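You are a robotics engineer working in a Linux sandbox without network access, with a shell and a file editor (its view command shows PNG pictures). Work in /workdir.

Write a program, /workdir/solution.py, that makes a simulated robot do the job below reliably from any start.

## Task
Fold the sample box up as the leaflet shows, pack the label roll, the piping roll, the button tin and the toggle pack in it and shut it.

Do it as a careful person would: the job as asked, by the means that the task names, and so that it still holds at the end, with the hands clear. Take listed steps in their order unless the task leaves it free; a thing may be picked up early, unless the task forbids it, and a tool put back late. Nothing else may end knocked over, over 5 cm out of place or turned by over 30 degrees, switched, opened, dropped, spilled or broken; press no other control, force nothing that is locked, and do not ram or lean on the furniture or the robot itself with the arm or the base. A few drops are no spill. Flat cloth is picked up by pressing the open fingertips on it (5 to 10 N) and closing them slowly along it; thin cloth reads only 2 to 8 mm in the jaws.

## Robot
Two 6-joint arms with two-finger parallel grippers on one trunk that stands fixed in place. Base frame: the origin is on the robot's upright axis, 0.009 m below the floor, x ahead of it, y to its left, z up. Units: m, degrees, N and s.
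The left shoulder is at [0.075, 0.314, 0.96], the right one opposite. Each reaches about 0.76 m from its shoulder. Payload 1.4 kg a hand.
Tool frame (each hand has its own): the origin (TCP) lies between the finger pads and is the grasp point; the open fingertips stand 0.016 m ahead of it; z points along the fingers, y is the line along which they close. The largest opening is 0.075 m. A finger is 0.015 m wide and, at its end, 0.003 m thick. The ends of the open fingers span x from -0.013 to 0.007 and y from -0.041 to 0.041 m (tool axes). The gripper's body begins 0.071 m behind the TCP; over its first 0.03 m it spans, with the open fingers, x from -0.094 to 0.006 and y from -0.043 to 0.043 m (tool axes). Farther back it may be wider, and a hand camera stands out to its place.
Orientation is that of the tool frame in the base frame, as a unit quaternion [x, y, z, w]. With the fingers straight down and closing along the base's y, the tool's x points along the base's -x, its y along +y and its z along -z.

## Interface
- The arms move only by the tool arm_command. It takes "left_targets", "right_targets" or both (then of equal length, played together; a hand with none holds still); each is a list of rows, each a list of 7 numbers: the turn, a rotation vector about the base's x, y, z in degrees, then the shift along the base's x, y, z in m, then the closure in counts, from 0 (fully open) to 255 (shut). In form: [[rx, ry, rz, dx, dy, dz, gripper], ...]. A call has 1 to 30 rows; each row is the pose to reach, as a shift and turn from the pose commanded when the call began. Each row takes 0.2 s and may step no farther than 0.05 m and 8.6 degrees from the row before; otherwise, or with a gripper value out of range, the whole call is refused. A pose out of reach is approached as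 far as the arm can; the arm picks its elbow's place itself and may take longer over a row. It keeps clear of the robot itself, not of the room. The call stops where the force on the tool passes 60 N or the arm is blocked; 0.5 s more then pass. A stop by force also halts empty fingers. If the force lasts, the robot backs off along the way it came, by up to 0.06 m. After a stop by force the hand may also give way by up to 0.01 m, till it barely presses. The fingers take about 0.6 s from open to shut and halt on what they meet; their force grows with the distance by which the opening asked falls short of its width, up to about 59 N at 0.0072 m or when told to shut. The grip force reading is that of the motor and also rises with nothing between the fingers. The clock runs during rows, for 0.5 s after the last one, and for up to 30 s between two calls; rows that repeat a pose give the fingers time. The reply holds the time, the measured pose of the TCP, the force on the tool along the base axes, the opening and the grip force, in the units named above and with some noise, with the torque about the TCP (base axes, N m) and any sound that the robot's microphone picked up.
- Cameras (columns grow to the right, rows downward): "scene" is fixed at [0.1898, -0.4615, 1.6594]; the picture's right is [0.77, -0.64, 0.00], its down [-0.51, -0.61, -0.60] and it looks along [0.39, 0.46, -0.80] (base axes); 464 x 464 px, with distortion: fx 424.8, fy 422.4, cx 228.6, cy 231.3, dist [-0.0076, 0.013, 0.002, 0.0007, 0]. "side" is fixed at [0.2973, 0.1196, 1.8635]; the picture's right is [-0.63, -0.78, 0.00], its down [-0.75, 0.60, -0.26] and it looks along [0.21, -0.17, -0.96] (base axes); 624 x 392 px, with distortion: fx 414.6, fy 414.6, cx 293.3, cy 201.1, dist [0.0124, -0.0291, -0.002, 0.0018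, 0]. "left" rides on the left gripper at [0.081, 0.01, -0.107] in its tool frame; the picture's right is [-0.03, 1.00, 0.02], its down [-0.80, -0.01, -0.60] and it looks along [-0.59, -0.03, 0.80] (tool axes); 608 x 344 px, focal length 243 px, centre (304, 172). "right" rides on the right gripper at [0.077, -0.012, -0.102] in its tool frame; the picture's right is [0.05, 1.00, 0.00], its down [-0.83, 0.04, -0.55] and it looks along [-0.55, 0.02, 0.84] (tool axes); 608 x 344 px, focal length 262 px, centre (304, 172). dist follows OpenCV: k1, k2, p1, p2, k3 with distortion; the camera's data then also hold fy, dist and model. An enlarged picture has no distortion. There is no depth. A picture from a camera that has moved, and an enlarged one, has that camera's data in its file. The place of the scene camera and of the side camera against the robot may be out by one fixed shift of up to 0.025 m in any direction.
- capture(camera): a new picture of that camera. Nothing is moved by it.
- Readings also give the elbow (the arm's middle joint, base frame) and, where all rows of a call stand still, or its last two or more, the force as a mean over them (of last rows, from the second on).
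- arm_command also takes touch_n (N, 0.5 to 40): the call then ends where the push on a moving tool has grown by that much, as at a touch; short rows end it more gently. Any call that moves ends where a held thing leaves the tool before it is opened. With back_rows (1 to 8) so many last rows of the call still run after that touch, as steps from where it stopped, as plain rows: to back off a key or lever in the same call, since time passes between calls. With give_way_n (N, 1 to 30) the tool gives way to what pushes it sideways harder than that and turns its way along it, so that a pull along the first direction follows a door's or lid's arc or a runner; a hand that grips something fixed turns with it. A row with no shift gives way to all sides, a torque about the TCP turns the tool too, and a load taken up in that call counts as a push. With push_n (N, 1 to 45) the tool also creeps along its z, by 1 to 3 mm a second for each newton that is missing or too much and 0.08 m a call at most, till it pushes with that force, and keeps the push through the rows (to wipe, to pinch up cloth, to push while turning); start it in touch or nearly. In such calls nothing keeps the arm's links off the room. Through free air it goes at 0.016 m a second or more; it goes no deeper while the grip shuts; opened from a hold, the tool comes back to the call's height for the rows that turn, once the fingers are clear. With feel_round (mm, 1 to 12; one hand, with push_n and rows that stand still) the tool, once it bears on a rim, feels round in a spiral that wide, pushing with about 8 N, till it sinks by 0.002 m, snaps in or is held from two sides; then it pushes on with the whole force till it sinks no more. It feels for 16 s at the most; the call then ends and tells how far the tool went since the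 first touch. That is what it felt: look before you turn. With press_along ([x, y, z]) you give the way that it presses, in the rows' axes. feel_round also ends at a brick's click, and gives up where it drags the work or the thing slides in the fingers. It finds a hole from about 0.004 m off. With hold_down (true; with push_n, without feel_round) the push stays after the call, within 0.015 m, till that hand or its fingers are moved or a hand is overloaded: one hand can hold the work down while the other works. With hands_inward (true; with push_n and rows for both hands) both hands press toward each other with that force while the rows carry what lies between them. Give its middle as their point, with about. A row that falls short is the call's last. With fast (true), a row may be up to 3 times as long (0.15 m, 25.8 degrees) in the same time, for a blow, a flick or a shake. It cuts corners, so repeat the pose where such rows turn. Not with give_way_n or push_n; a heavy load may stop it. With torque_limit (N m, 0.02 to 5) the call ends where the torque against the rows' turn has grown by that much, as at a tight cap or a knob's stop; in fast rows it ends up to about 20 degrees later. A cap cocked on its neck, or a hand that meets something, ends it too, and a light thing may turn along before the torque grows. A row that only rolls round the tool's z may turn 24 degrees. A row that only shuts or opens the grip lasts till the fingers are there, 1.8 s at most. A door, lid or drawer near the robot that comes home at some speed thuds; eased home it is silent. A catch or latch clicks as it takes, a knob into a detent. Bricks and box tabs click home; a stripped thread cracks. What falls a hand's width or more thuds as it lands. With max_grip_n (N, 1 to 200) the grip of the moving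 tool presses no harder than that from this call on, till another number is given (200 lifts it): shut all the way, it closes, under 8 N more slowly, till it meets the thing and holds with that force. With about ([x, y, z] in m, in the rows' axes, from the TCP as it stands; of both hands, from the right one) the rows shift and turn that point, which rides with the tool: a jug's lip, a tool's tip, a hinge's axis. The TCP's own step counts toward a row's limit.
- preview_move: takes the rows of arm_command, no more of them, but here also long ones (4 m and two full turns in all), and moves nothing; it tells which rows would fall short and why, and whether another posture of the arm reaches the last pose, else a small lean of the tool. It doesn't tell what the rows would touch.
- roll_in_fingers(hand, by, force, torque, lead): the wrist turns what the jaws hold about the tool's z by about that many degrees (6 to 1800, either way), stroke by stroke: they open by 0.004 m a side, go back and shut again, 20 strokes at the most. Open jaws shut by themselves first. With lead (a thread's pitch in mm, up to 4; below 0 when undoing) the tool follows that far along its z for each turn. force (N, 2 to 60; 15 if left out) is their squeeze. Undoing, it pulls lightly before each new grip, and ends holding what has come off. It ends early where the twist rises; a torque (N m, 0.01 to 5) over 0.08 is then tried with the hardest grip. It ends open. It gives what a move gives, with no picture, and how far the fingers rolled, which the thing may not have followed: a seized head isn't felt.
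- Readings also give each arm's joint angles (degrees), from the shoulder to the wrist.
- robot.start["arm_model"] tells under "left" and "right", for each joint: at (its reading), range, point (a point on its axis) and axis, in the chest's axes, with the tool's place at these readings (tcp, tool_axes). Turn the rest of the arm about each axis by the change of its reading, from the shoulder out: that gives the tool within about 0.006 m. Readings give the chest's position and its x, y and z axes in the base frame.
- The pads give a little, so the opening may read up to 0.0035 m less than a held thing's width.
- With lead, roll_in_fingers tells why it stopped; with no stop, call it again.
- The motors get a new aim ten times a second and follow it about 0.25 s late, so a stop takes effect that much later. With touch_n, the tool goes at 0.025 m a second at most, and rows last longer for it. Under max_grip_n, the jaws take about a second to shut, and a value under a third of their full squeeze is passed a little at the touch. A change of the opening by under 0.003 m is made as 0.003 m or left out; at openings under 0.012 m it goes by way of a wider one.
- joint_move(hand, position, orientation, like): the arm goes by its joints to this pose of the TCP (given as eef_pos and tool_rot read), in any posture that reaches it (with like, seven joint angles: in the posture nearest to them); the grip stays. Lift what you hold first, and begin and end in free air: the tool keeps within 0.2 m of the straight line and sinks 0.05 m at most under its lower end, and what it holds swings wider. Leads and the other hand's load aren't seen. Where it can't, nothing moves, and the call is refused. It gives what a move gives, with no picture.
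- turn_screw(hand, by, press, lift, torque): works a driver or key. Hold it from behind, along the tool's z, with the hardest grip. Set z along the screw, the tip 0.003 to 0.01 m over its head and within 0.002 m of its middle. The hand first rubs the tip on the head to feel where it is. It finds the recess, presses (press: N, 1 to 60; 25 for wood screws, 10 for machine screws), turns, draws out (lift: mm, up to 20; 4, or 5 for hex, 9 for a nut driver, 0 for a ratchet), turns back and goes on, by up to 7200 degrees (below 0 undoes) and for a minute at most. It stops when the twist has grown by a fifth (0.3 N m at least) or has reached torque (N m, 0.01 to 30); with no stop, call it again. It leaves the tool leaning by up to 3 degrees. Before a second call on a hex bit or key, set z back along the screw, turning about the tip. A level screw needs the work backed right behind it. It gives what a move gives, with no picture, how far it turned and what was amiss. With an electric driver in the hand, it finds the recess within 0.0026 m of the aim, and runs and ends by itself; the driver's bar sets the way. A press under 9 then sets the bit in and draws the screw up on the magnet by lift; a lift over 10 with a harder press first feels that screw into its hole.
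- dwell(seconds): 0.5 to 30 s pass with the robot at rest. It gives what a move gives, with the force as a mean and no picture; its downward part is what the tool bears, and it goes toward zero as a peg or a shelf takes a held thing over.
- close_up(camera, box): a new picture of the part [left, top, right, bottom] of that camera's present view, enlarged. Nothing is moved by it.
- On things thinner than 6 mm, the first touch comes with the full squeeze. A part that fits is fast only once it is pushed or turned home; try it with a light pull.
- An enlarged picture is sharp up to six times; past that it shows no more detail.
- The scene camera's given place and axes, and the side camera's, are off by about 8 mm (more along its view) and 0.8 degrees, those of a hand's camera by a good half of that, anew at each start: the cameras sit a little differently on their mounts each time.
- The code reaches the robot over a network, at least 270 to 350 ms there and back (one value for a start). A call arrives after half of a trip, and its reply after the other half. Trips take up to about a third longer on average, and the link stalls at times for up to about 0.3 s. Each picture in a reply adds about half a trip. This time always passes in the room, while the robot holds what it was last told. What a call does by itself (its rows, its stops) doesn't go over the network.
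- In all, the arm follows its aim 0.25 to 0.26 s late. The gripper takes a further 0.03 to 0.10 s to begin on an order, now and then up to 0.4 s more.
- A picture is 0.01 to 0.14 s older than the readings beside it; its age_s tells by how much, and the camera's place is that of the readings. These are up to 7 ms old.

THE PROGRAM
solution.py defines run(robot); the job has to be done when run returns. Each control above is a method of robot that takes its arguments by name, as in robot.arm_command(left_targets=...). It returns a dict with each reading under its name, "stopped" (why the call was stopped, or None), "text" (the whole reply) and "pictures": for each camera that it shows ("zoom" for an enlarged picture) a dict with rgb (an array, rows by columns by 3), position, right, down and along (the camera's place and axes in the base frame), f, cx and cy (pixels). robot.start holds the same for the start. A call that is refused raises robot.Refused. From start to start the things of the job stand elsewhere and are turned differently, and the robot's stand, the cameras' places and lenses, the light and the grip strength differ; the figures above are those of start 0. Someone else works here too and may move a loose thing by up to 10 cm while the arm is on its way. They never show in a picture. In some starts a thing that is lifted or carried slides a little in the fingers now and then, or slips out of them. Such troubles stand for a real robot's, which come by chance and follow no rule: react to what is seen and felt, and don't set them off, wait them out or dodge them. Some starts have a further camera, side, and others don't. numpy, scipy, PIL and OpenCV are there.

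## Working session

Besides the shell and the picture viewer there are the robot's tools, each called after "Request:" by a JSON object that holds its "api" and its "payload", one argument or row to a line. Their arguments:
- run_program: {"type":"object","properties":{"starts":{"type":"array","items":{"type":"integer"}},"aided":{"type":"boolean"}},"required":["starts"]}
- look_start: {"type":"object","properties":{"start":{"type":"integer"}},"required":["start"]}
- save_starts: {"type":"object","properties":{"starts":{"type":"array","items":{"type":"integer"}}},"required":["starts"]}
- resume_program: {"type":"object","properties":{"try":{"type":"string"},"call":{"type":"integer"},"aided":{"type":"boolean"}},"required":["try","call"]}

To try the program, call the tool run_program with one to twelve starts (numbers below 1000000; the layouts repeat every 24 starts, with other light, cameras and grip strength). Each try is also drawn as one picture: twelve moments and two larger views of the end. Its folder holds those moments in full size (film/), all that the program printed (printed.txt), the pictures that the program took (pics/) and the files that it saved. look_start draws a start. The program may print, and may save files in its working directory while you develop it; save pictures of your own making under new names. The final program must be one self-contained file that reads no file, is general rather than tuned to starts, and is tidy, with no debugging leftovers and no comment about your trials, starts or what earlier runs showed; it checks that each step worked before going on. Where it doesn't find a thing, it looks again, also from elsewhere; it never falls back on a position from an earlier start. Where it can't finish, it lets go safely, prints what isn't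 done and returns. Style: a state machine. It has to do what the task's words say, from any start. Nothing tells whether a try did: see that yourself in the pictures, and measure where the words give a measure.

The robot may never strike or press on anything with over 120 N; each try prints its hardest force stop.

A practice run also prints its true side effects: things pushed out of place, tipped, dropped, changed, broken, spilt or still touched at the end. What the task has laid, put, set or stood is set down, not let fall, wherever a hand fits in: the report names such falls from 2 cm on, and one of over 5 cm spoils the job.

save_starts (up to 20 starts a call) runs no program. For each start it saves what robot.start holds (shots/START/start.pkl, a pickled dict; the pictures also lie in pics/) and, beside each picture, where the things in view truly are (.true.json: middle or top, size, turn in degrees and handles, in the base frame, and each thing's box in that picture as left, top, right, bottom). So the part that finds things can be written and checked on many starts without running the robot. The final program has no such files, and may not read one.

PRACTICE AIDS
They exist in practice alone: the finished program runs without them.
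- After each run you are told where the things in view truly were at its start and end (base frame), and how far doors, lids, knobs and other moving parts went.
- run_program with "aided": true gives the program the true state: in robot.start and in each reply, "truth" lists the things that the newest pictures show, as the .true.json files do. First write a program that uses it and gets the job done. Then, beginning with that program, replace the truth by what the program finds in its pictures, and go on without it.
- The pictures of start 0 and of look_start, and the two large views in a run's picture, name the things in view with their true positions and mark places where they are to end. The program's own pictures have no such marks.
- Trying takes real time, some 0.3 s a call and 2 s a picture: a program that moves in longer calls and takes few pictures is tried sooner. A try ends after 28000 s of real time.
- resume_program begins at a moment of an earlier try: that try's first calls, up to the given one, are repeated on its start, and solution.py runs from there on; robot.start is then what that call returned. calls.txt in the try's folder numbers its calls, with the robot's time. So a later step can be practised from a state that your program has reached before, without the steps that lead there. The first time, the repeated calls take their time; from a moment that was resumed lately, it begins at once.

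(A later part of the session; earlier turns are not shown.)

```bash
cd /workdir && ls && wc -l src/*.py solution.py
```

```text
__pycache__
build
dev
dryall
last
lg
mont.py
pics
rg
runs
shots
sl
sm
solution.py
src
start0
v
   200 src/a_base.py
   382 src/b_box.py
   190 src/c_things.py
   195 src/d_motion.py
   438 src/e_bench.py
   576 src/f_job.py
   110 src/z_dev.py
     0 src/z_exp.py
  1981 solution.py
  4072 total
```

```bash
cd /workdir && cat src/f_job.py
```

```text
# ---------------------------------------------------------------- where the fingers go, in the box frame

DIP, ROLL, PITCH = -3.5, 30, 45
FIRST_ROLLS = np.interp(range(56), [0, 5, 45, 55], [DIP, 6, 14, 24])  # slowly where a new crease gives
FLAT = 12  # a panel that rests lower than this has to be taken from the very table
SHOVES = 4, 8, 11  # tried in turn on a flat panel: a harder shove at its edge lifts better, but may slide the box
SPRING_BACK = 0.58  # the part of a bend that a crease keeps
END = {"front": -1, "back": 1}
EAR_BEND = {"front": 151, "back": 156}
LOCKED = {"front wall": 90, "wall top": 86, "inner wall": 93,
          **{f"{flank} {fold}": 89 for flank in FLANK for fold in ("side", "front ear")}}
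SHUT = {"back wall": 87, "lid": 94, "flap": 86}
LID_REACH = 85  # how far from its crease the lid is pushed shut
AT_TUCK = 66  # the lid's angle while its flap is bent in


def crease_way(fold, facing, tilt, inset, roll, gap=WIDE, press=0, shove=0):
    """One fingertip stands inset from the fold's crease; the other lies outward of it, lifted by the roll."""
    panel = PANELS[fold]
    target = way(vec(-inset, -16 * facing * abs(panel.outward[1]), HALF_CARD),
                 attitude(85 * facing, tilt, -facing * roll), gap, vec(-shove, 0, -press), vec(4, facing * gap / 2, 16))
    return framed(pose(panel.hinge, rot(bearing(*panel.outward[:2]) * Z)), target)


def plan_stroke(length, inset, angle, furthest):
    """The rolls and the openings of a stroke at a panel, and the angle that it should reach.

    The panel's edge clings to the outer finger and rolls along with it; the jaws close a little too much, which
    keeps up their squeeze. Once the panel is steep enough to slide along the finger, they push it right over.
    """
    rolls = np.linspace(0, ROLL, 15)
    excess = np.interp(rolls, [0, 22], [3, 6])
    slopes = np.degrees(np.arcsin(np.minimum(1, sin(angle) + inset * sin(rolls) / length)))
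    tightest = inset * sin(furthest) / sin(furthest - rolls)
    gaps = np.maximum(inset * cos(rolls) + length * cos(slopes) - excess, tightest)
    if slopes[-1] < 68:
        return rolls, gaps, ROLL + slopes[-1] - 10
    return np.r_[rolls, [ROLL] * 5], np.r_[gaps, np.linspace(gaps[-1], tightest[-1], 5)], furthest


def crease_vantage(fold, facing, tilt, angle):
    """From here the panel's edge shows against the table, in a place that tells its angle."""
    return raised(crease_way(fold, facing, tilt, np.interp(angle, [25, 80], [-15, 145]), 0), 65)


def crease_needs(hand, *stance):
    return {hand: [crease_way(*stance, *settings, press=30) for settings in ((20, -3, WIDE), (40, ROLL, 20))]
            + [crease_vantage(*stance, angle) for angle in (0, 90)]}


def ear_way(flank, end, angle, gap):
    """The fingers lie on both faces of an ear of a raised side."""
    sense, onward = FLANK[flank], END[end]
    reach, twist, first_tilt = (20, max(angle, 25), 0) if end == "front" else (27, angle, 18)
    tilt = np.interp(angle, [40, 75, 110, 145], [first_tilt, 11, 11, 0])
    return way(vec(88.5 * sense, 68.3 * onward, 22) + reach * vec(-sense * sin(angle), onward * cos(angle), 0),
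               attitude(onward * (90 + sense * twist), tilt), gap)


def pitch_way(pitch):
    """The fingers lie on both faces of the left side, with the box pitched forward about its front crease."""
    hinge = PANELS["front wall"].hinge
    return framed(pose(hinge, rot(pitch * X)) @ pose(-hinge), way(vec(-87, -35, 8), attitude(90)))


def front_place(wall, top):
    """Where to push the inner wall: close to the wall's top at first, so that the lower crease there gives first."""
    angles = wall, min(top, 85), max(top - 85, 0)
    under = folded("inner wall", vec(46, -169, -HALF_CARD), *angles) - vec(0, 4, 20)
    behind = folded("inner wall", vec(46, np.interp(top, [40, 90], [-149, -153]), -2.5), *angles)
    return under + np.clip((wall + top - 85) / 12, 0, 1) * (behind - under)


def front_way(wall, top, push=ZERO, heading=180, gap=0, lean=0):
    """The finger that will come down inside the box lies against the inner wall."""
    return way(front_place(wall, top), attitude(heading, 27, lean), gap, push, TIP - gap / 2 * Y)


def corner_way(wall, top, x, z, push=ZERO):
    """One finger lies against the inner wall and the other is at x and z, by the right side."""
    place = front_place(wall, top)
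    span = vec(x - place[0], place[2] - z)
    return way(place, attitude(100, 27, bearing(*span)), norm(span), push, TIP + vec(-3, norm(span) / 2, 0))


def pinch_way(gap, height, press=0):
    """One finger lies on the outside of the front wall, the other this far inward of it."""
    return way(vec(46, gap - 74, height), attitude(180, 27), gap, -press * Z, TIP - gap / 2 * Y)


def flap_way(wall, flap, gap, pull=0):
    """The fingers lie on both faces of the raised flap and keep the lid stretched."""
    return way(folded("flap", 264 * Y, wall, 0, flap), attitude(0, 27, wall + flap - 86), gap,
               rot(wall * X) @ vec(0, pull, 0.3 * pull))


def lid_way(wall, lid, reach, off=0):
    """The fingertips lie against the lid's outside, this far above its crease."""
    return way(folded("lid", vec(0, 118.3 + reach, -3.5), wall, lid) + off * Y,
               attitude(0, 10, -np.interp(wall + lid, [60, 120, 180], [62, 35, 30])), 0)


def clamp_way(lid, reach=62, off=0, push=ZERO):
    """One fingertip lies on the lid; the other is this far behind the back wall, so that the box cannot slide away."""
    place = folded("lid", vec(0, 118.3 + reach, -2.5), 90, lid)
    span = vec(73.5 + off, 36) - place[1:]
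    gap = min(norm(span), WIDE)
    return way(place, attitude(0, 10, max(bearing(*span), -38)), gap, push, TIP - gap / 2 * Y)


def tuck_way(y, z, lean=30, push=ZERO):
    """The shut fingers come at the box from its front."""
    return way(vec(0, y, z), attitude(0, 5, lean), 0, push)


def packing_ways(hand, thing, column, tilt):
    """A thing's way over the wall to its place: the left hand fills the back row, the right hand the front row."""
    if thing == "toggle pack":
        down, y, heading = (22, 28, 0) if hand == "left" else (-22, -22, 180)
    else:
        down, y, heading = (24, 37, -90) if hand == "left" else (-27, -17, 90)
    x, entry = 35.5 * column, (-145, down) if hand == "left" else (40, -125)
    axes = attitude(heading, np.clip(tilt, *((-9, -5) if heading == -90 else (-10, 25))))
    return [way(place, axes) for place in vec([*entry, 75], [x, down, 75], [x, down, 10], [x, y, 5.5])]


# ----------------------------------------------------------------------------------------- the job

STATES = ("survey", "clear_table", "fold_sides", "fold_ears", "fold_front", "fold_wings", "fold_flap", "raise_back",
          "pack", "shut")
MOST_ROUNDS, MOST_TROUBLES = 45, 8  # in any one state


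class Job(Bench):
    """The state machine: each state does one piece of the work, or sees that it is done, and names the next."""

    def __init__(self, robot):
        super().__init__(robot)
        self.flat_strokes = Counter()

    def survey(self):
        """find the box and the things"""
        self.look_round()
        return "clear_table"

    def clear_table(self):
        """make room for the box"""
        ordered = sorted(THINGS, key=lambda thing: self.things[thing].place[1])
        for hand, thing in [*product(["right"], ordered[:2]), *product(["left"], ordered[:1:-1])]:
            if self.misplaced(hand, thing):
                self.put_aside(hand, thing, self.pick(hand, thing))
                return "clear_table"
        return "fold_sides"

    def fold_sides(self):
        """fold up the sides"""
        return "fold_sides" if self.crease_any(("right side", "left side"), 79, 146, LID_AWAY) else "fold_ears"

    def fold_ears(self):
        """fold in the ears"""
        holders, needs = {}, {}
        ends = {flank: [end for end in END if self.belief.angle(f"{flank} {end} ear") < 80] for flank in FLANK}
        for flank in filter(ends.get, FLANK):
            sense = FLANK[flank]
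            holder = holders[flank] = way(vec(-50 * sense, 12, HALF_CARD), attitude(90, 3, -24 * sense), 0, -12 * Z)
            ways = [raised(ear_way(flank, end, angle, 5), height) for end in ends[flank]
                    for angle, height in ((0, 0), (0, 55), (25, 0), (50, 0), (86, 55), (120, 0), (EAR_BEND[end], 0))]
            needs[flank] = {OTHER[flank]: [holder, raised(holder, 80)], flank: ways,
                            "both": [{OTHER[flank]: holder, flank: target} for target in ways]}
        if not needs:
            return "fold_front"
        flank = max(needs, key=lambda flank: self.ease_of(needs[flank]))
        if self.bring(needs[flank], LID_AWAY):
            self.hold(OTHER[flank], holders[flank])
            for end in ends[flank]:
                self.bend_ear(flank, end)
            self.arms.park(flank)
            self.visit(OTHER[flank], raised(holders[flank], 80))
        return "fold_ears"

    def fold_front(self):
        """fold up the front wall and roll it over the ears till its tabs click"""
        holder = way(vec(-87, 28, 22), attitude(90), 0, vec(0, -2, -20))
        presser = way(vec(-65, -67, 49), attitude(90, 4, -65), 0, -16 * Z)
        pitching = [pitch_way(pitch) for pitch in range(0, PITCH + 1, 3)]
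        rolling = [front_way(90, 20), corner_way(87, 55, 87, 32), front_way(88, 95, gap=60, lean=10), pinch_way(34, 6)]
        needs = {"left": [holder, raised(holder, 70), presser, raised(pitching[0], 84), pitching[-1]],
                 "right": [shifted(front_way(20, 0), vec(0, -16, z)) for z in (0, 60)] + rolling,
                 "both": [{"left": holder, "right": target} for target in rolling]}
        if not self.bring(needs, LID_AWAY):
            return "fold_front"
        if self.belief.angle("front wall") < 17:
            self.press_front(pitching)
            return "fold_front"
        self.arms.park("right")
        self.take("left", "left side", raised(holder, 0), 200)
        self.work({"left": [holder]})
        self.belief.expect("left side", 90, 2)
        self.arms.heard = ""
        self.tip_front()
        self.pinch_front()
        self.work({"left": [raised(holder, 0)]})
        self.arms.jaws("left", 25)
        self.work({"left": [shifted(holder, shift)._replace(gap=25) for shift in vec([-3, 0, 45], [-50, 0, 55])]})
        self.lock_front(presser)
        return "fold_wings"

    def fold_wings(self):
        """fold up the lid's wings"""
        return "fold_wings" if self.crease_any(("right wing", "left wing"), 92, 170, LID_NEAR) else "fold_flap"

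    def fold_flap(self):
        """fold up the lid's flap"""
        return "fold_flap" if self.crease_any(("flap",), 58, 116, LID_LEFT) else "raise_back"

    def raise_back(self):
        """fold up the back wall"""
        belief = self.belief
        wall, lid = belief.angle("back wall"), belief.angle("lid")
        if wall > 38:
            return "pack"
        if wall < 10 and belief.angle("flap") < 48:
            return "fold_flap"
        holder = way(vec(0, 5, HALF_CARD), attitude(0, 10, 32), 0, -22 * Z)
        lifter = [flap_way(0, 74, 0), flap_way(60, 70, 0), lid_way(25, 0, 85, 110), lid_way(94, 30, 25)]
        if self.bring({"right": [holder], "left": lifter}, LID_LEFT):
            self.hold("right", holder)
            if wall < 10:
                self.lift_lid()
            else:
                self.push_lid((wall + 20, lid + 22, 50), (94, lid + 22, 25))
                self.arms.wait(4)
                self.work({"left": [lid_way(step, lid + 15, 25, 10) for step in np.linspace(85, 50, 5)]}, step=8)
                self.work({"left": [lid_way(50, lid + 15, 25, 110), raised(lid_way(50, 15, 25, 140), 60)]})
            self.visit("right", shifted(holder, vec(0, -45, 85)))
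            self.look("left")
        return "raise_back"

    def pack(self):
        """pack the things"""
        for thing, seen in list(self.things.items()):
            if self.off_box(seen.place) < 30:
                self.check_packed(thing)
        if not self.things:
            return "shut"
        hand, first = "left" if len(self.packed) < 2 else "right", len(self.packed) % 2 == 0
        nearest = sorted(self.things, key=lambda thing: -SIDE[hand] * self.things[thing].place[1])
        thing = min(nearest[:1 + first], key=THINGS.index)
        needs = {each: [target for column in (1, -1) for target in packing_ways(each, THINGS[0], column, 4)]
                 + packing_ways(each, "toggle pack", -SIDE[each], 4) for each in SIDE}
        if (not self.packed or self.ease_of(needs) < 0) and not self.bring(needs, LID_ASLANT):
            return "pack"

        def room(column):
            place = apply(packing_ways(hand, thing, column, 0)[-1].tool, TIP)[:2]
            return min([40, *(norm(place - taken) for taken in self.packed.values())])

        column = -SIDE[hand] if thing == "toggle pack" else max((SIDE[hand], -SIDE[hand]), key=room)
        self.pack_thing(hand, thing, column)
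        return "pack"

    def shut(self):
        """shut the lid"""
        wall, lid = self.belief.angle("back wall"), self.belief.angle("lid")
        if self.is_shut():
            return None
        stop, tucked = tuck_way(-77, 32), tuck_way(-55, 58, 14)
        needs = {"right": [stop, tuck_way(-100, 105), tucked], "both": [{"left": clamp_way(81), "right": tucked}],
                 "left": [lid_way(wall, lid, LID_REACH, 110), lid_way(90, 28, LID_REACH), clamp_way(90)]}
        if self.bring(needs, LID_LEFT):
            self.visit_alone("right", shifted(stop, vec(0, -35, 45)))
            self.work({"right": [shifted(stop, -18 * Y), stop]}, step=12)
            self.push_lid((90, max(lid, 28), LID_REACH))
            self.lower_lid(max(lid, 28))
            self.tuck_flap()
            self.press_lid()
        return "shut"

    def crease_any(self, folds, enough, furthest, usual):
        """Works on one of these folds that does not yet rest at enough degrees. Tells whether there was one."""
        belief = self.belief
        folds = [fold for fold in folds if belief.angle(fold) < enough]
        if not folds:
            return False

        def merit(option, boxes=None):
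            return min(self.ease_of(crease_needs(*option), boxes), 14) - abs(option[3] - 8) / 5

        options = list(product(SIDE, folds, (1, -1), (8, 0, 16, 24)))
        best = max(options, key=lambda option: merit(option) + belief.angle(option[1]) / 10 * (merit(option) > 0))
        if merit(best) < EASY:
            usual = usual if self.raised_sides() else vec(*usual[:2], belief.mean[3])
            best = max(options, key=lambda option: merit(option, self.boxes_at(usual)))
            if not self.bring(crease_needs(*best), usual):
                return True
        self.crease(best[0], best[1:], furthest)
        return True

    def crease(self, hand, stance, furthest):
        """Bends a panel further up: one finger pins its neighbour down, the other takes its edge and rolls over."""
< truncated lines 301-303 >
...arms.here(hand).tool, belief.box @ vantage.tool)) > 40:
            self.visit_alone(hand, vantage)
        panel, angle = PANELS[fold], np.clip(belief.angle(fold), 0, 90)
        if angle < FLAT:
            inset, dip, wide, press = 20, DIP, panel.length + 28, 36
            shove = SHOVES[self.flat_strokes[fold] % len(SHOVES)]
            self.flat_strokes[fold] += 1
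        else:
            inset = min(68 - panel.length * cos(angle), 0.85 * panel.length * sin(furthest - ROLL) / sin(ROLL))
            dip, wide, press, shove = 0, WIDE, 27, SHOVES[0]

        def at(roll, gap=wide, force=0):
            return crease_way(*stance, inset, roll, gap, force, shove * (force == press))

        self.work({hand: [raised(at(0), height) for height in (60, panel.length * sin(angle) + 12)]})
        self.work({hand: [at(dip + 1), at(dip + 1, wide, 4)]}, step=6)
        inset = (panel.hinge - apply(inv(belief.box) @ arms.here(hand).tool, at(0).point)) @ panel.outward
        belief.loosen(4, 2)
        if angle < FLAT:
            rolls, gap = FIRST_ROLLS, panel.length + inset
            belief.expect(fold, SPRING_BACK * (angle + rolls[-1] + 5), 8)
            stroke = [at(roll, gap, press)._replace(gap=panel.length + 7) for roll in rolls]
            self.work({hand: [at(dip, wide, press)]})
            self.work({hand: stroke[:1]}, rest=4, max_grip_n=18)
        else:
            rolls, gaps, reached = plan_stroke(panel.length, inset, angle, furthest)
            belief.expect(fold, SPRING_BACK * reached, 10)
            stroke, gap = [at(*step, press) for step in zip(rolls, gaps)], gaps[-1]
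            self.work({hand: [at(dip, step, press) for step in (wide, *np.arange(gaps[0], wide - 2, 3.5)[::-1])]})
        self.work({hand: stroke})
        arms.wait(5)
        opening = [at(rolls[-1], *step) for step in np.linspace((gap, press - 1), (WIDE, 15), 7)]
        self.work({hand: [*opening, at(rolls[-1] - 4, WIDE), raised(at(10, WIDE), 25), raised(at(0, WIDE), 60),
                          crease_vantage(*stance, belief.angle(fold))]}, max_grip_n=200)
        self.look(hand)

    def bend_ear(self, flank, end):
        """Twists an ear far enough inward, loosely between the fingers, for it to spring back square."""
        arms, hand, fold, furthest = self.arms, flank, f"{flank} {end} ear", EAR_BEND[end]
        angle = self.belief.angle(fold)

        def sweep(start, finish):
            return [ear_way(flank, end, step, 5) for step in np.linspace(start, finish, 9)]

        self.visit(hand, raised(ear_way(flank, end, angle, 40), 55))
        self.work({hand: [ear_way(flank, end, angle, 40)]}, step=12)
        taken = max(angle, 25 * (end == "front"))
        self.work({hand: [ear_way(flank, end, *step) for step in np.linspace((angle, 40), (taken, 5), 6)]
                   + sweep(taken, furthest)})
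        gripped = 1 < arms.jaws(hand, 0, 15) < 6
        arms.wait(4)
        arms.jaws(hand, 5)
        off = ear_way(flank, end, 86, 30)
        self.work({hand: [*sweep(furthest, 86), off, off, raised(off, 55)]})
        if not gripped:
            raise Trouble(f"the {fold} is not between the fingers")
        self.belief.expect(fold, SPRING_BACK * furthest, 2)
        self.belief.loosen(2, 2)

    def press_front(self, pitching):
        """Pitches the box forward by a side, so that the table starts the front wall's fold."""
        self.arms.park("right")
        self.take("left", "left side", pitching[0], 50)
        self.belief.expect("front wall", SPRING_BACK * PITCH - 4, 6)
        self.belief.loosen(6, 3)
        self.work({"left": [grip._replace(push=-5 * Z) for grip in pitching]})
        self.arms.wait(4)
        self.work({"left": pitching[::-1]})
        self.release("left", pitching[0])

    def tip_front(self):
        """Raises the front wall and tips its top in over the ears, which lie low enough only under upright sides."""
        arms, belief = self.arms, self.belief
        wall, top = belief.angle("front wall"), belief.angle("wall top") + belief.angle("inner wall")
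        start = front_way(wall, top, Y)
        self.visit("right", shifted(start, vec(0, -16, 60)))
        for fold in ("front wall", "wall top", "inner wall"):
            belief.expect(fold, 45, 14)
        self.work({"right": [shifted(start, -16 * Y), start]}, step=10)
        rising = np.linspace((wall, top), (89, max(top, 12)), 14)
        self.work({"right": [front_way(*angles, 2 * Y) for angles in rising]}, step=5, rest=8)
        light = vec(0, 1.5, -1.5)
        for height in (78, 83, 86):
            level = [vec(46, y, height - drop) for y, drop in ((-60, 0), (-54, 0), (-48, 1), (-44, 5))]
            tipping = [way(place, attitude(180, 27), 0) for place in level] + [front_way(90, 62)] * 2
            arms.follow(self.on_box({"right": tipping}), 7)
            self.work({"right": [front_way(87, 55, light)]}, step=6)
            if (self.tip("right")[1:] > (-59, 63.5)).all():
                break
            self.work({"right": [shifted(front_way(90, 0), vec(0, -4, z)) for z in (-12, 5)]}, step=6)
        self.work({"right": [front_way(87, 55, light, heading) for heading in range(160, 99, -20)]}, step=6)
        self.work({"right": [corner_way(87, 55, x, z, light) for x, z in ((70, 68), (120, 68), (113, 34), (98, 32))]})
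        self.work({"right": [corner_way(87, 55, 87, 32, light - 1.5 * X)]}, rest=4)
        arms.follow(self.on_box({"right": [corner_way(89, angle, 87, 28) for angle in (65, 78, 90, 100, 100)]}), 7)
        if self.tip("right")[2] > 55:
            raise Trouble("the wall's top does not go down")

    def pinch_front(self):
        """Changes fingers on the inner wall, pushes it down and pinches it against the front wall."""
        arms, push = self.arms, vec(0, 0.5, -4.5)
        self.work({"right": [corner_way(89, 95, 102, z, push) for z in (32, 63)]})
        self.work({"right": [corner_way(89, 95, x, z, push) for x, z in np.linspace((102, 63), (47, 48.3), 7)]})
        if self.tip("right")[2] < 41:
            raise Trouble("the inner wall is not under the fingers")
        self.work({"right": [front_way(89, 95, push, 100, gap, 13) for gap in (0, 15, 30, 45, 60)]})
        self.work({"right": [front_way(89, 95, push, heading, 60, 13) for heading in range(120, 181, 20)]})
        self.work({"right": [front_way(89, 95, push, gap=60)]})
        arms.follow(self.on_box({"right": [front_way(89, angle, gap=58) for angle in (110, 122, 130, 130, 130)]}), 14)
        if self.tip("right")[2] > 43:
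            raise Trouble("the inner wall does not go down")
        self.work({"right": [pinch_way(40, 30, 6), pinch_way(32, 22, 8)]}, step=6)
        arms.follow(self.on_box({"right": [pinch_way(*step) for step in ((29, 14), (27, 7), (26, 7))]}), 16)
        self.work({"right": [pinch_way(gap, 7, 3) for gap in (24, 20, 16, 12, 9)]})
        arms.jaws("right", 0)

    def lock_front(self, presser):
        """Presses on the wall's top and eases the pinch, so that the tabs drop into their slots."""
        arms, belief, aside = self.arms, self.belief, shifted(presser, vec(-60, 25, 25))
        self.work({"left": [aside, shifted(presser, vec(-15, 0, 15))]})
        self.work({"left": [raised(presser, 8), presser._replace(push=-2 * Z), presser]}, step=6, rest=4)
        for gap in (13, 0) * 5:
            if "click" not in arms.heard:
                arms.jaws("right", gap)
        arms.jaws("right", WIDE)
        self.work({"left": [raised(presser, 0), raised(presser, 15), aside]})
        arms.go({"right": [raised(arms.here("right"), 90)]})
        belief.loosen(5, 3)
        if "click" not in arms.heard:
            raise Trouble("the front wall's tabs did not click")
        belief.lock(LOCKED)
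        self.look("right")

    def lift_lid(self):
        """Lifts the stretched lid by its flap, so that the back wall keeps off the table."""
        arms, flap = self.arms, self.belief.angle("flap")
        self.take("left", "flap", flap_way(0, flap, AJAR), 20)
        self.belief.expect("back wall", 25, 8)
        self.belief.expect("lid", 2, 4)
        self.work({"left": [flap_way(wall, flap - wall / 6, 0, min(4, wall / 6)) for wall in np.linspace(0, 60, 21)]})
        arms.wait(4)
        self.work({"left": [flap_way(wall, flap - 5, 0) for wall in (52, 44, 36)]})
        arms.jaws("left", 40)
        self.work({"left": [shifted(flap_way(36, flap, 40), vec(0, -15, 50)),
                            way(vec(0, 300, 170), attitude(0, 10, -30))]})

    def push_lid(self, *stages):
        """Gets under the lid near its end and pushes it up by stages: the wall's angle, the lid's, and the reach."""
        wall, lid = self.belief.angle("back wall"), self.belief.angle("lid")
        start = wall, lid, max(stages[0][2], np.interp(wall + lid, [40, 65], [85, 35]))
        self.visit("left", raised(lid_way(*start, 110), 40))
        self.work({"left": [lid_way(*start, off) for off in (110, 25)]})
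        self.belief.expect("back wall", 48, 10)
        self.belief.expect("lid", SPRING_BACK * stages[-1][1], 10)
        for stage in stages:
            self.arms.follow(self.on_box({"left": [lid_way(*step) for step in np.linspace(start, stage, 6)]}), 10)
            start = stage

    def lower_lid(self, lid):
        """Brings the lid down till its flap hangs over the front wall, and looks at it with the other hand."""
        belief = self.belief
        self.work({"left": [clamp_way(lid, LID_REACH, 10, -Y)]}, step=6)
        lowering = [clamp_way(*step, 10) for step in np.linspace((lid, LID_REACH), (AT_TUCK, 62), 7)]
        self.arms.follow(self.on_box({"left": lowering}), 10)
        self.work({"left": [lowering[-1]._replace(push=vec(0, -0.5, -2.7))]})
        self.work({"right": [tuck_way(-105, 45), tuck_way(-100, 105)]})
        belief.loosen(4, 1)
        belief.expect("back wall", 89, 2)
        belief.expect("lid", AT_TUCK - 1, 5)
        belief.unsettle(["flap"], 5)
        self.look("right")

    def tuck_flap(self):
        """Presses the lid down, harder by degrees, while the other hand bends its flap in behind the front wall."""
        self.work({"left": [clamp_way(AT_TUCK - 2, push=vec(0, -1, -2.2))]}, step=4)
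        self.work({"right": [tuck_way(-100, 65, 14)]}, step=12)
        bending = [tuck_way(y, z, 14) for y, z in ((-88, 65), (-78, 63), (-70, 61), (-64, 59), (-60, 58))]
        self.arms.follow(self.on_box({"left": [clamp_way(AT_TUCK)] * len(bending), "right": bending}), 9)
        for press in range(4, 14):
            lid = min(81, np.interp(self.lid_height(), [49, 81], [90, 60]) + 5)
            self.work({"left": [clamp_way(lid, push=vec(0, -1, -press))],
                       "right": [tuck_way(-58, 56, np.interp(lid, [72, 81], [14, 27]), vec(0, 1.5, 1))]})
            if self.lid_height() < 64:
                break
        self.arms.go({"left": [self.arms.here("left", -3 * Z)]}, rest=3)
        self.work({"right": [tuck_way(-80, 65), tuck_way(-130, 90)]}, step=8)
        if self.lid_height() > 68:
            raise Trouble("the flap does not go in")

    def press_lid(self):
        """Presses the lid home, and looks whether it stays there."""
        belief, home = self.belief, clamp_way(91, 66, 3)
        self.work({"left": [home._replace(push=-4 * Z), home._replace(push=-13 * Z)]}, step=3)
        self.arms.wait(6)
        self.work({"left": [home, raised(home, 30), shifted(lid_way(90, 91, LID_REACH), vec(0, 110, 60))]}, step=12)
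        self.arms.wait(3)
        belief.loosen(4, 2)
        for fold, angle in SHUT.items():
            belief.expect(fold, angle, 4)
        for hand in SIDE:
            if not belief.see_box(self.view(hand)):
                for fold in SHUT:
                    belief.expect(fold, 65, 28)
                self.look(hand)
        if not self.is_shut():
            raise Trouble("the lid does not stay down")

    def lid_height(self):
        """The height of the fingertip that lies on the lid."""
        return self.tip("left", self.arms.aim["left"].point)[2]

    def is_shut(self):
        return self.belief.angle("back wall") > 80 and self.belief.angle("back wall") + self.belief.angle("lid") > 174

    def pack_thing(self, hand, thing, column):
        """Takes a thing to its place in the box, going there and back by the table's front to clear the lid."""
        arms, belief = self.arms, self.belief
        grasp = self.pick(hand, thing, -7 if hand == "left" and thing != "toggle pack" else 4)
        if grasp.endwise:
            self.put_aside(hand, thing, grasp)
            return
        near = vec(290, 300 * SIDE[hand], belief.table + 45)
        bypass = way(near + max(0, 40 - self.desk.depth(near[:2])) * X, attitude(0, -5))
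        path = packing_ways(hand, thing, column, grasp.tilt)
        for target in (bypass, framed(belief.box, path[0])):
            self.convey(hand, thing, target)
        with suppress(Trouble):
            self.look(OTHER[hand])
        self.put(hand, thing, self.on_box({hand: path})[hand])
        self.work({hand: [raised(path[1], 3), raised(path[0], 8)]})
        belief.loosen(3, 2)
        self.look(hand)
        arms.travel(hand, raised(bypass, 30))

    def check_packed(self, thing):
        """Looks into the box for a thing that was let go in it or close by, and failing that all over the table."""
        belief, seen = self.belief, self.things[thing]
        self.arms.park("left")
        self.arms.travel("right", framed(belief.box, way(vec(0, -35, 115), attitude(90, 11), WIDE)))
        view = self.view("right")
        belief.see_box(view)
        self.arms.park("right")
        inside = sight(belief, [view], thing, belief.mean[:2] + NEARBY, self.vacant, [CARD])
        if inside.likeness > ALIKE or bears_out(inside, seen.place):
            seen = inside
        else:
            with suppress(Trouble):
                seen = self.things[thing] = self.seek("right", thing)
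        if self.off_box(seen.place) < 0:
            self.packed[thing] = self.in_box_frame(seen.place)
            del self.things[thing]

    def recover(self):
        """Gets the hands out of whatever they were at, and finds the box afresh."""
        self.let_go()
        if self.desk is not None:
            self.find_box()


def run(robot):
    job, state, upset = Job(robot), STATES[0], False
    rounds, troubles = Counter(), Counter()
    while state and rounds[state] < MOST_ROUNDS and troubles[state] < MOST_TROUBLES:
        rounds[state] += 1
        try:
            if upset:
                job.recover()
            state, upset = getattr(job, state)(), False
        except (Trouble, robot.Refused) as trouble:
            print(f"While trying to {getattr(job, state).__doc__}: {trouble}.")
            troubles[state] += 1
            upset = True
    job.let_go()
    for undone in STATES[STATES.index(state):] if state else ():
        print(f"Not done: {getattr(job, undone).__doc__}.")
```

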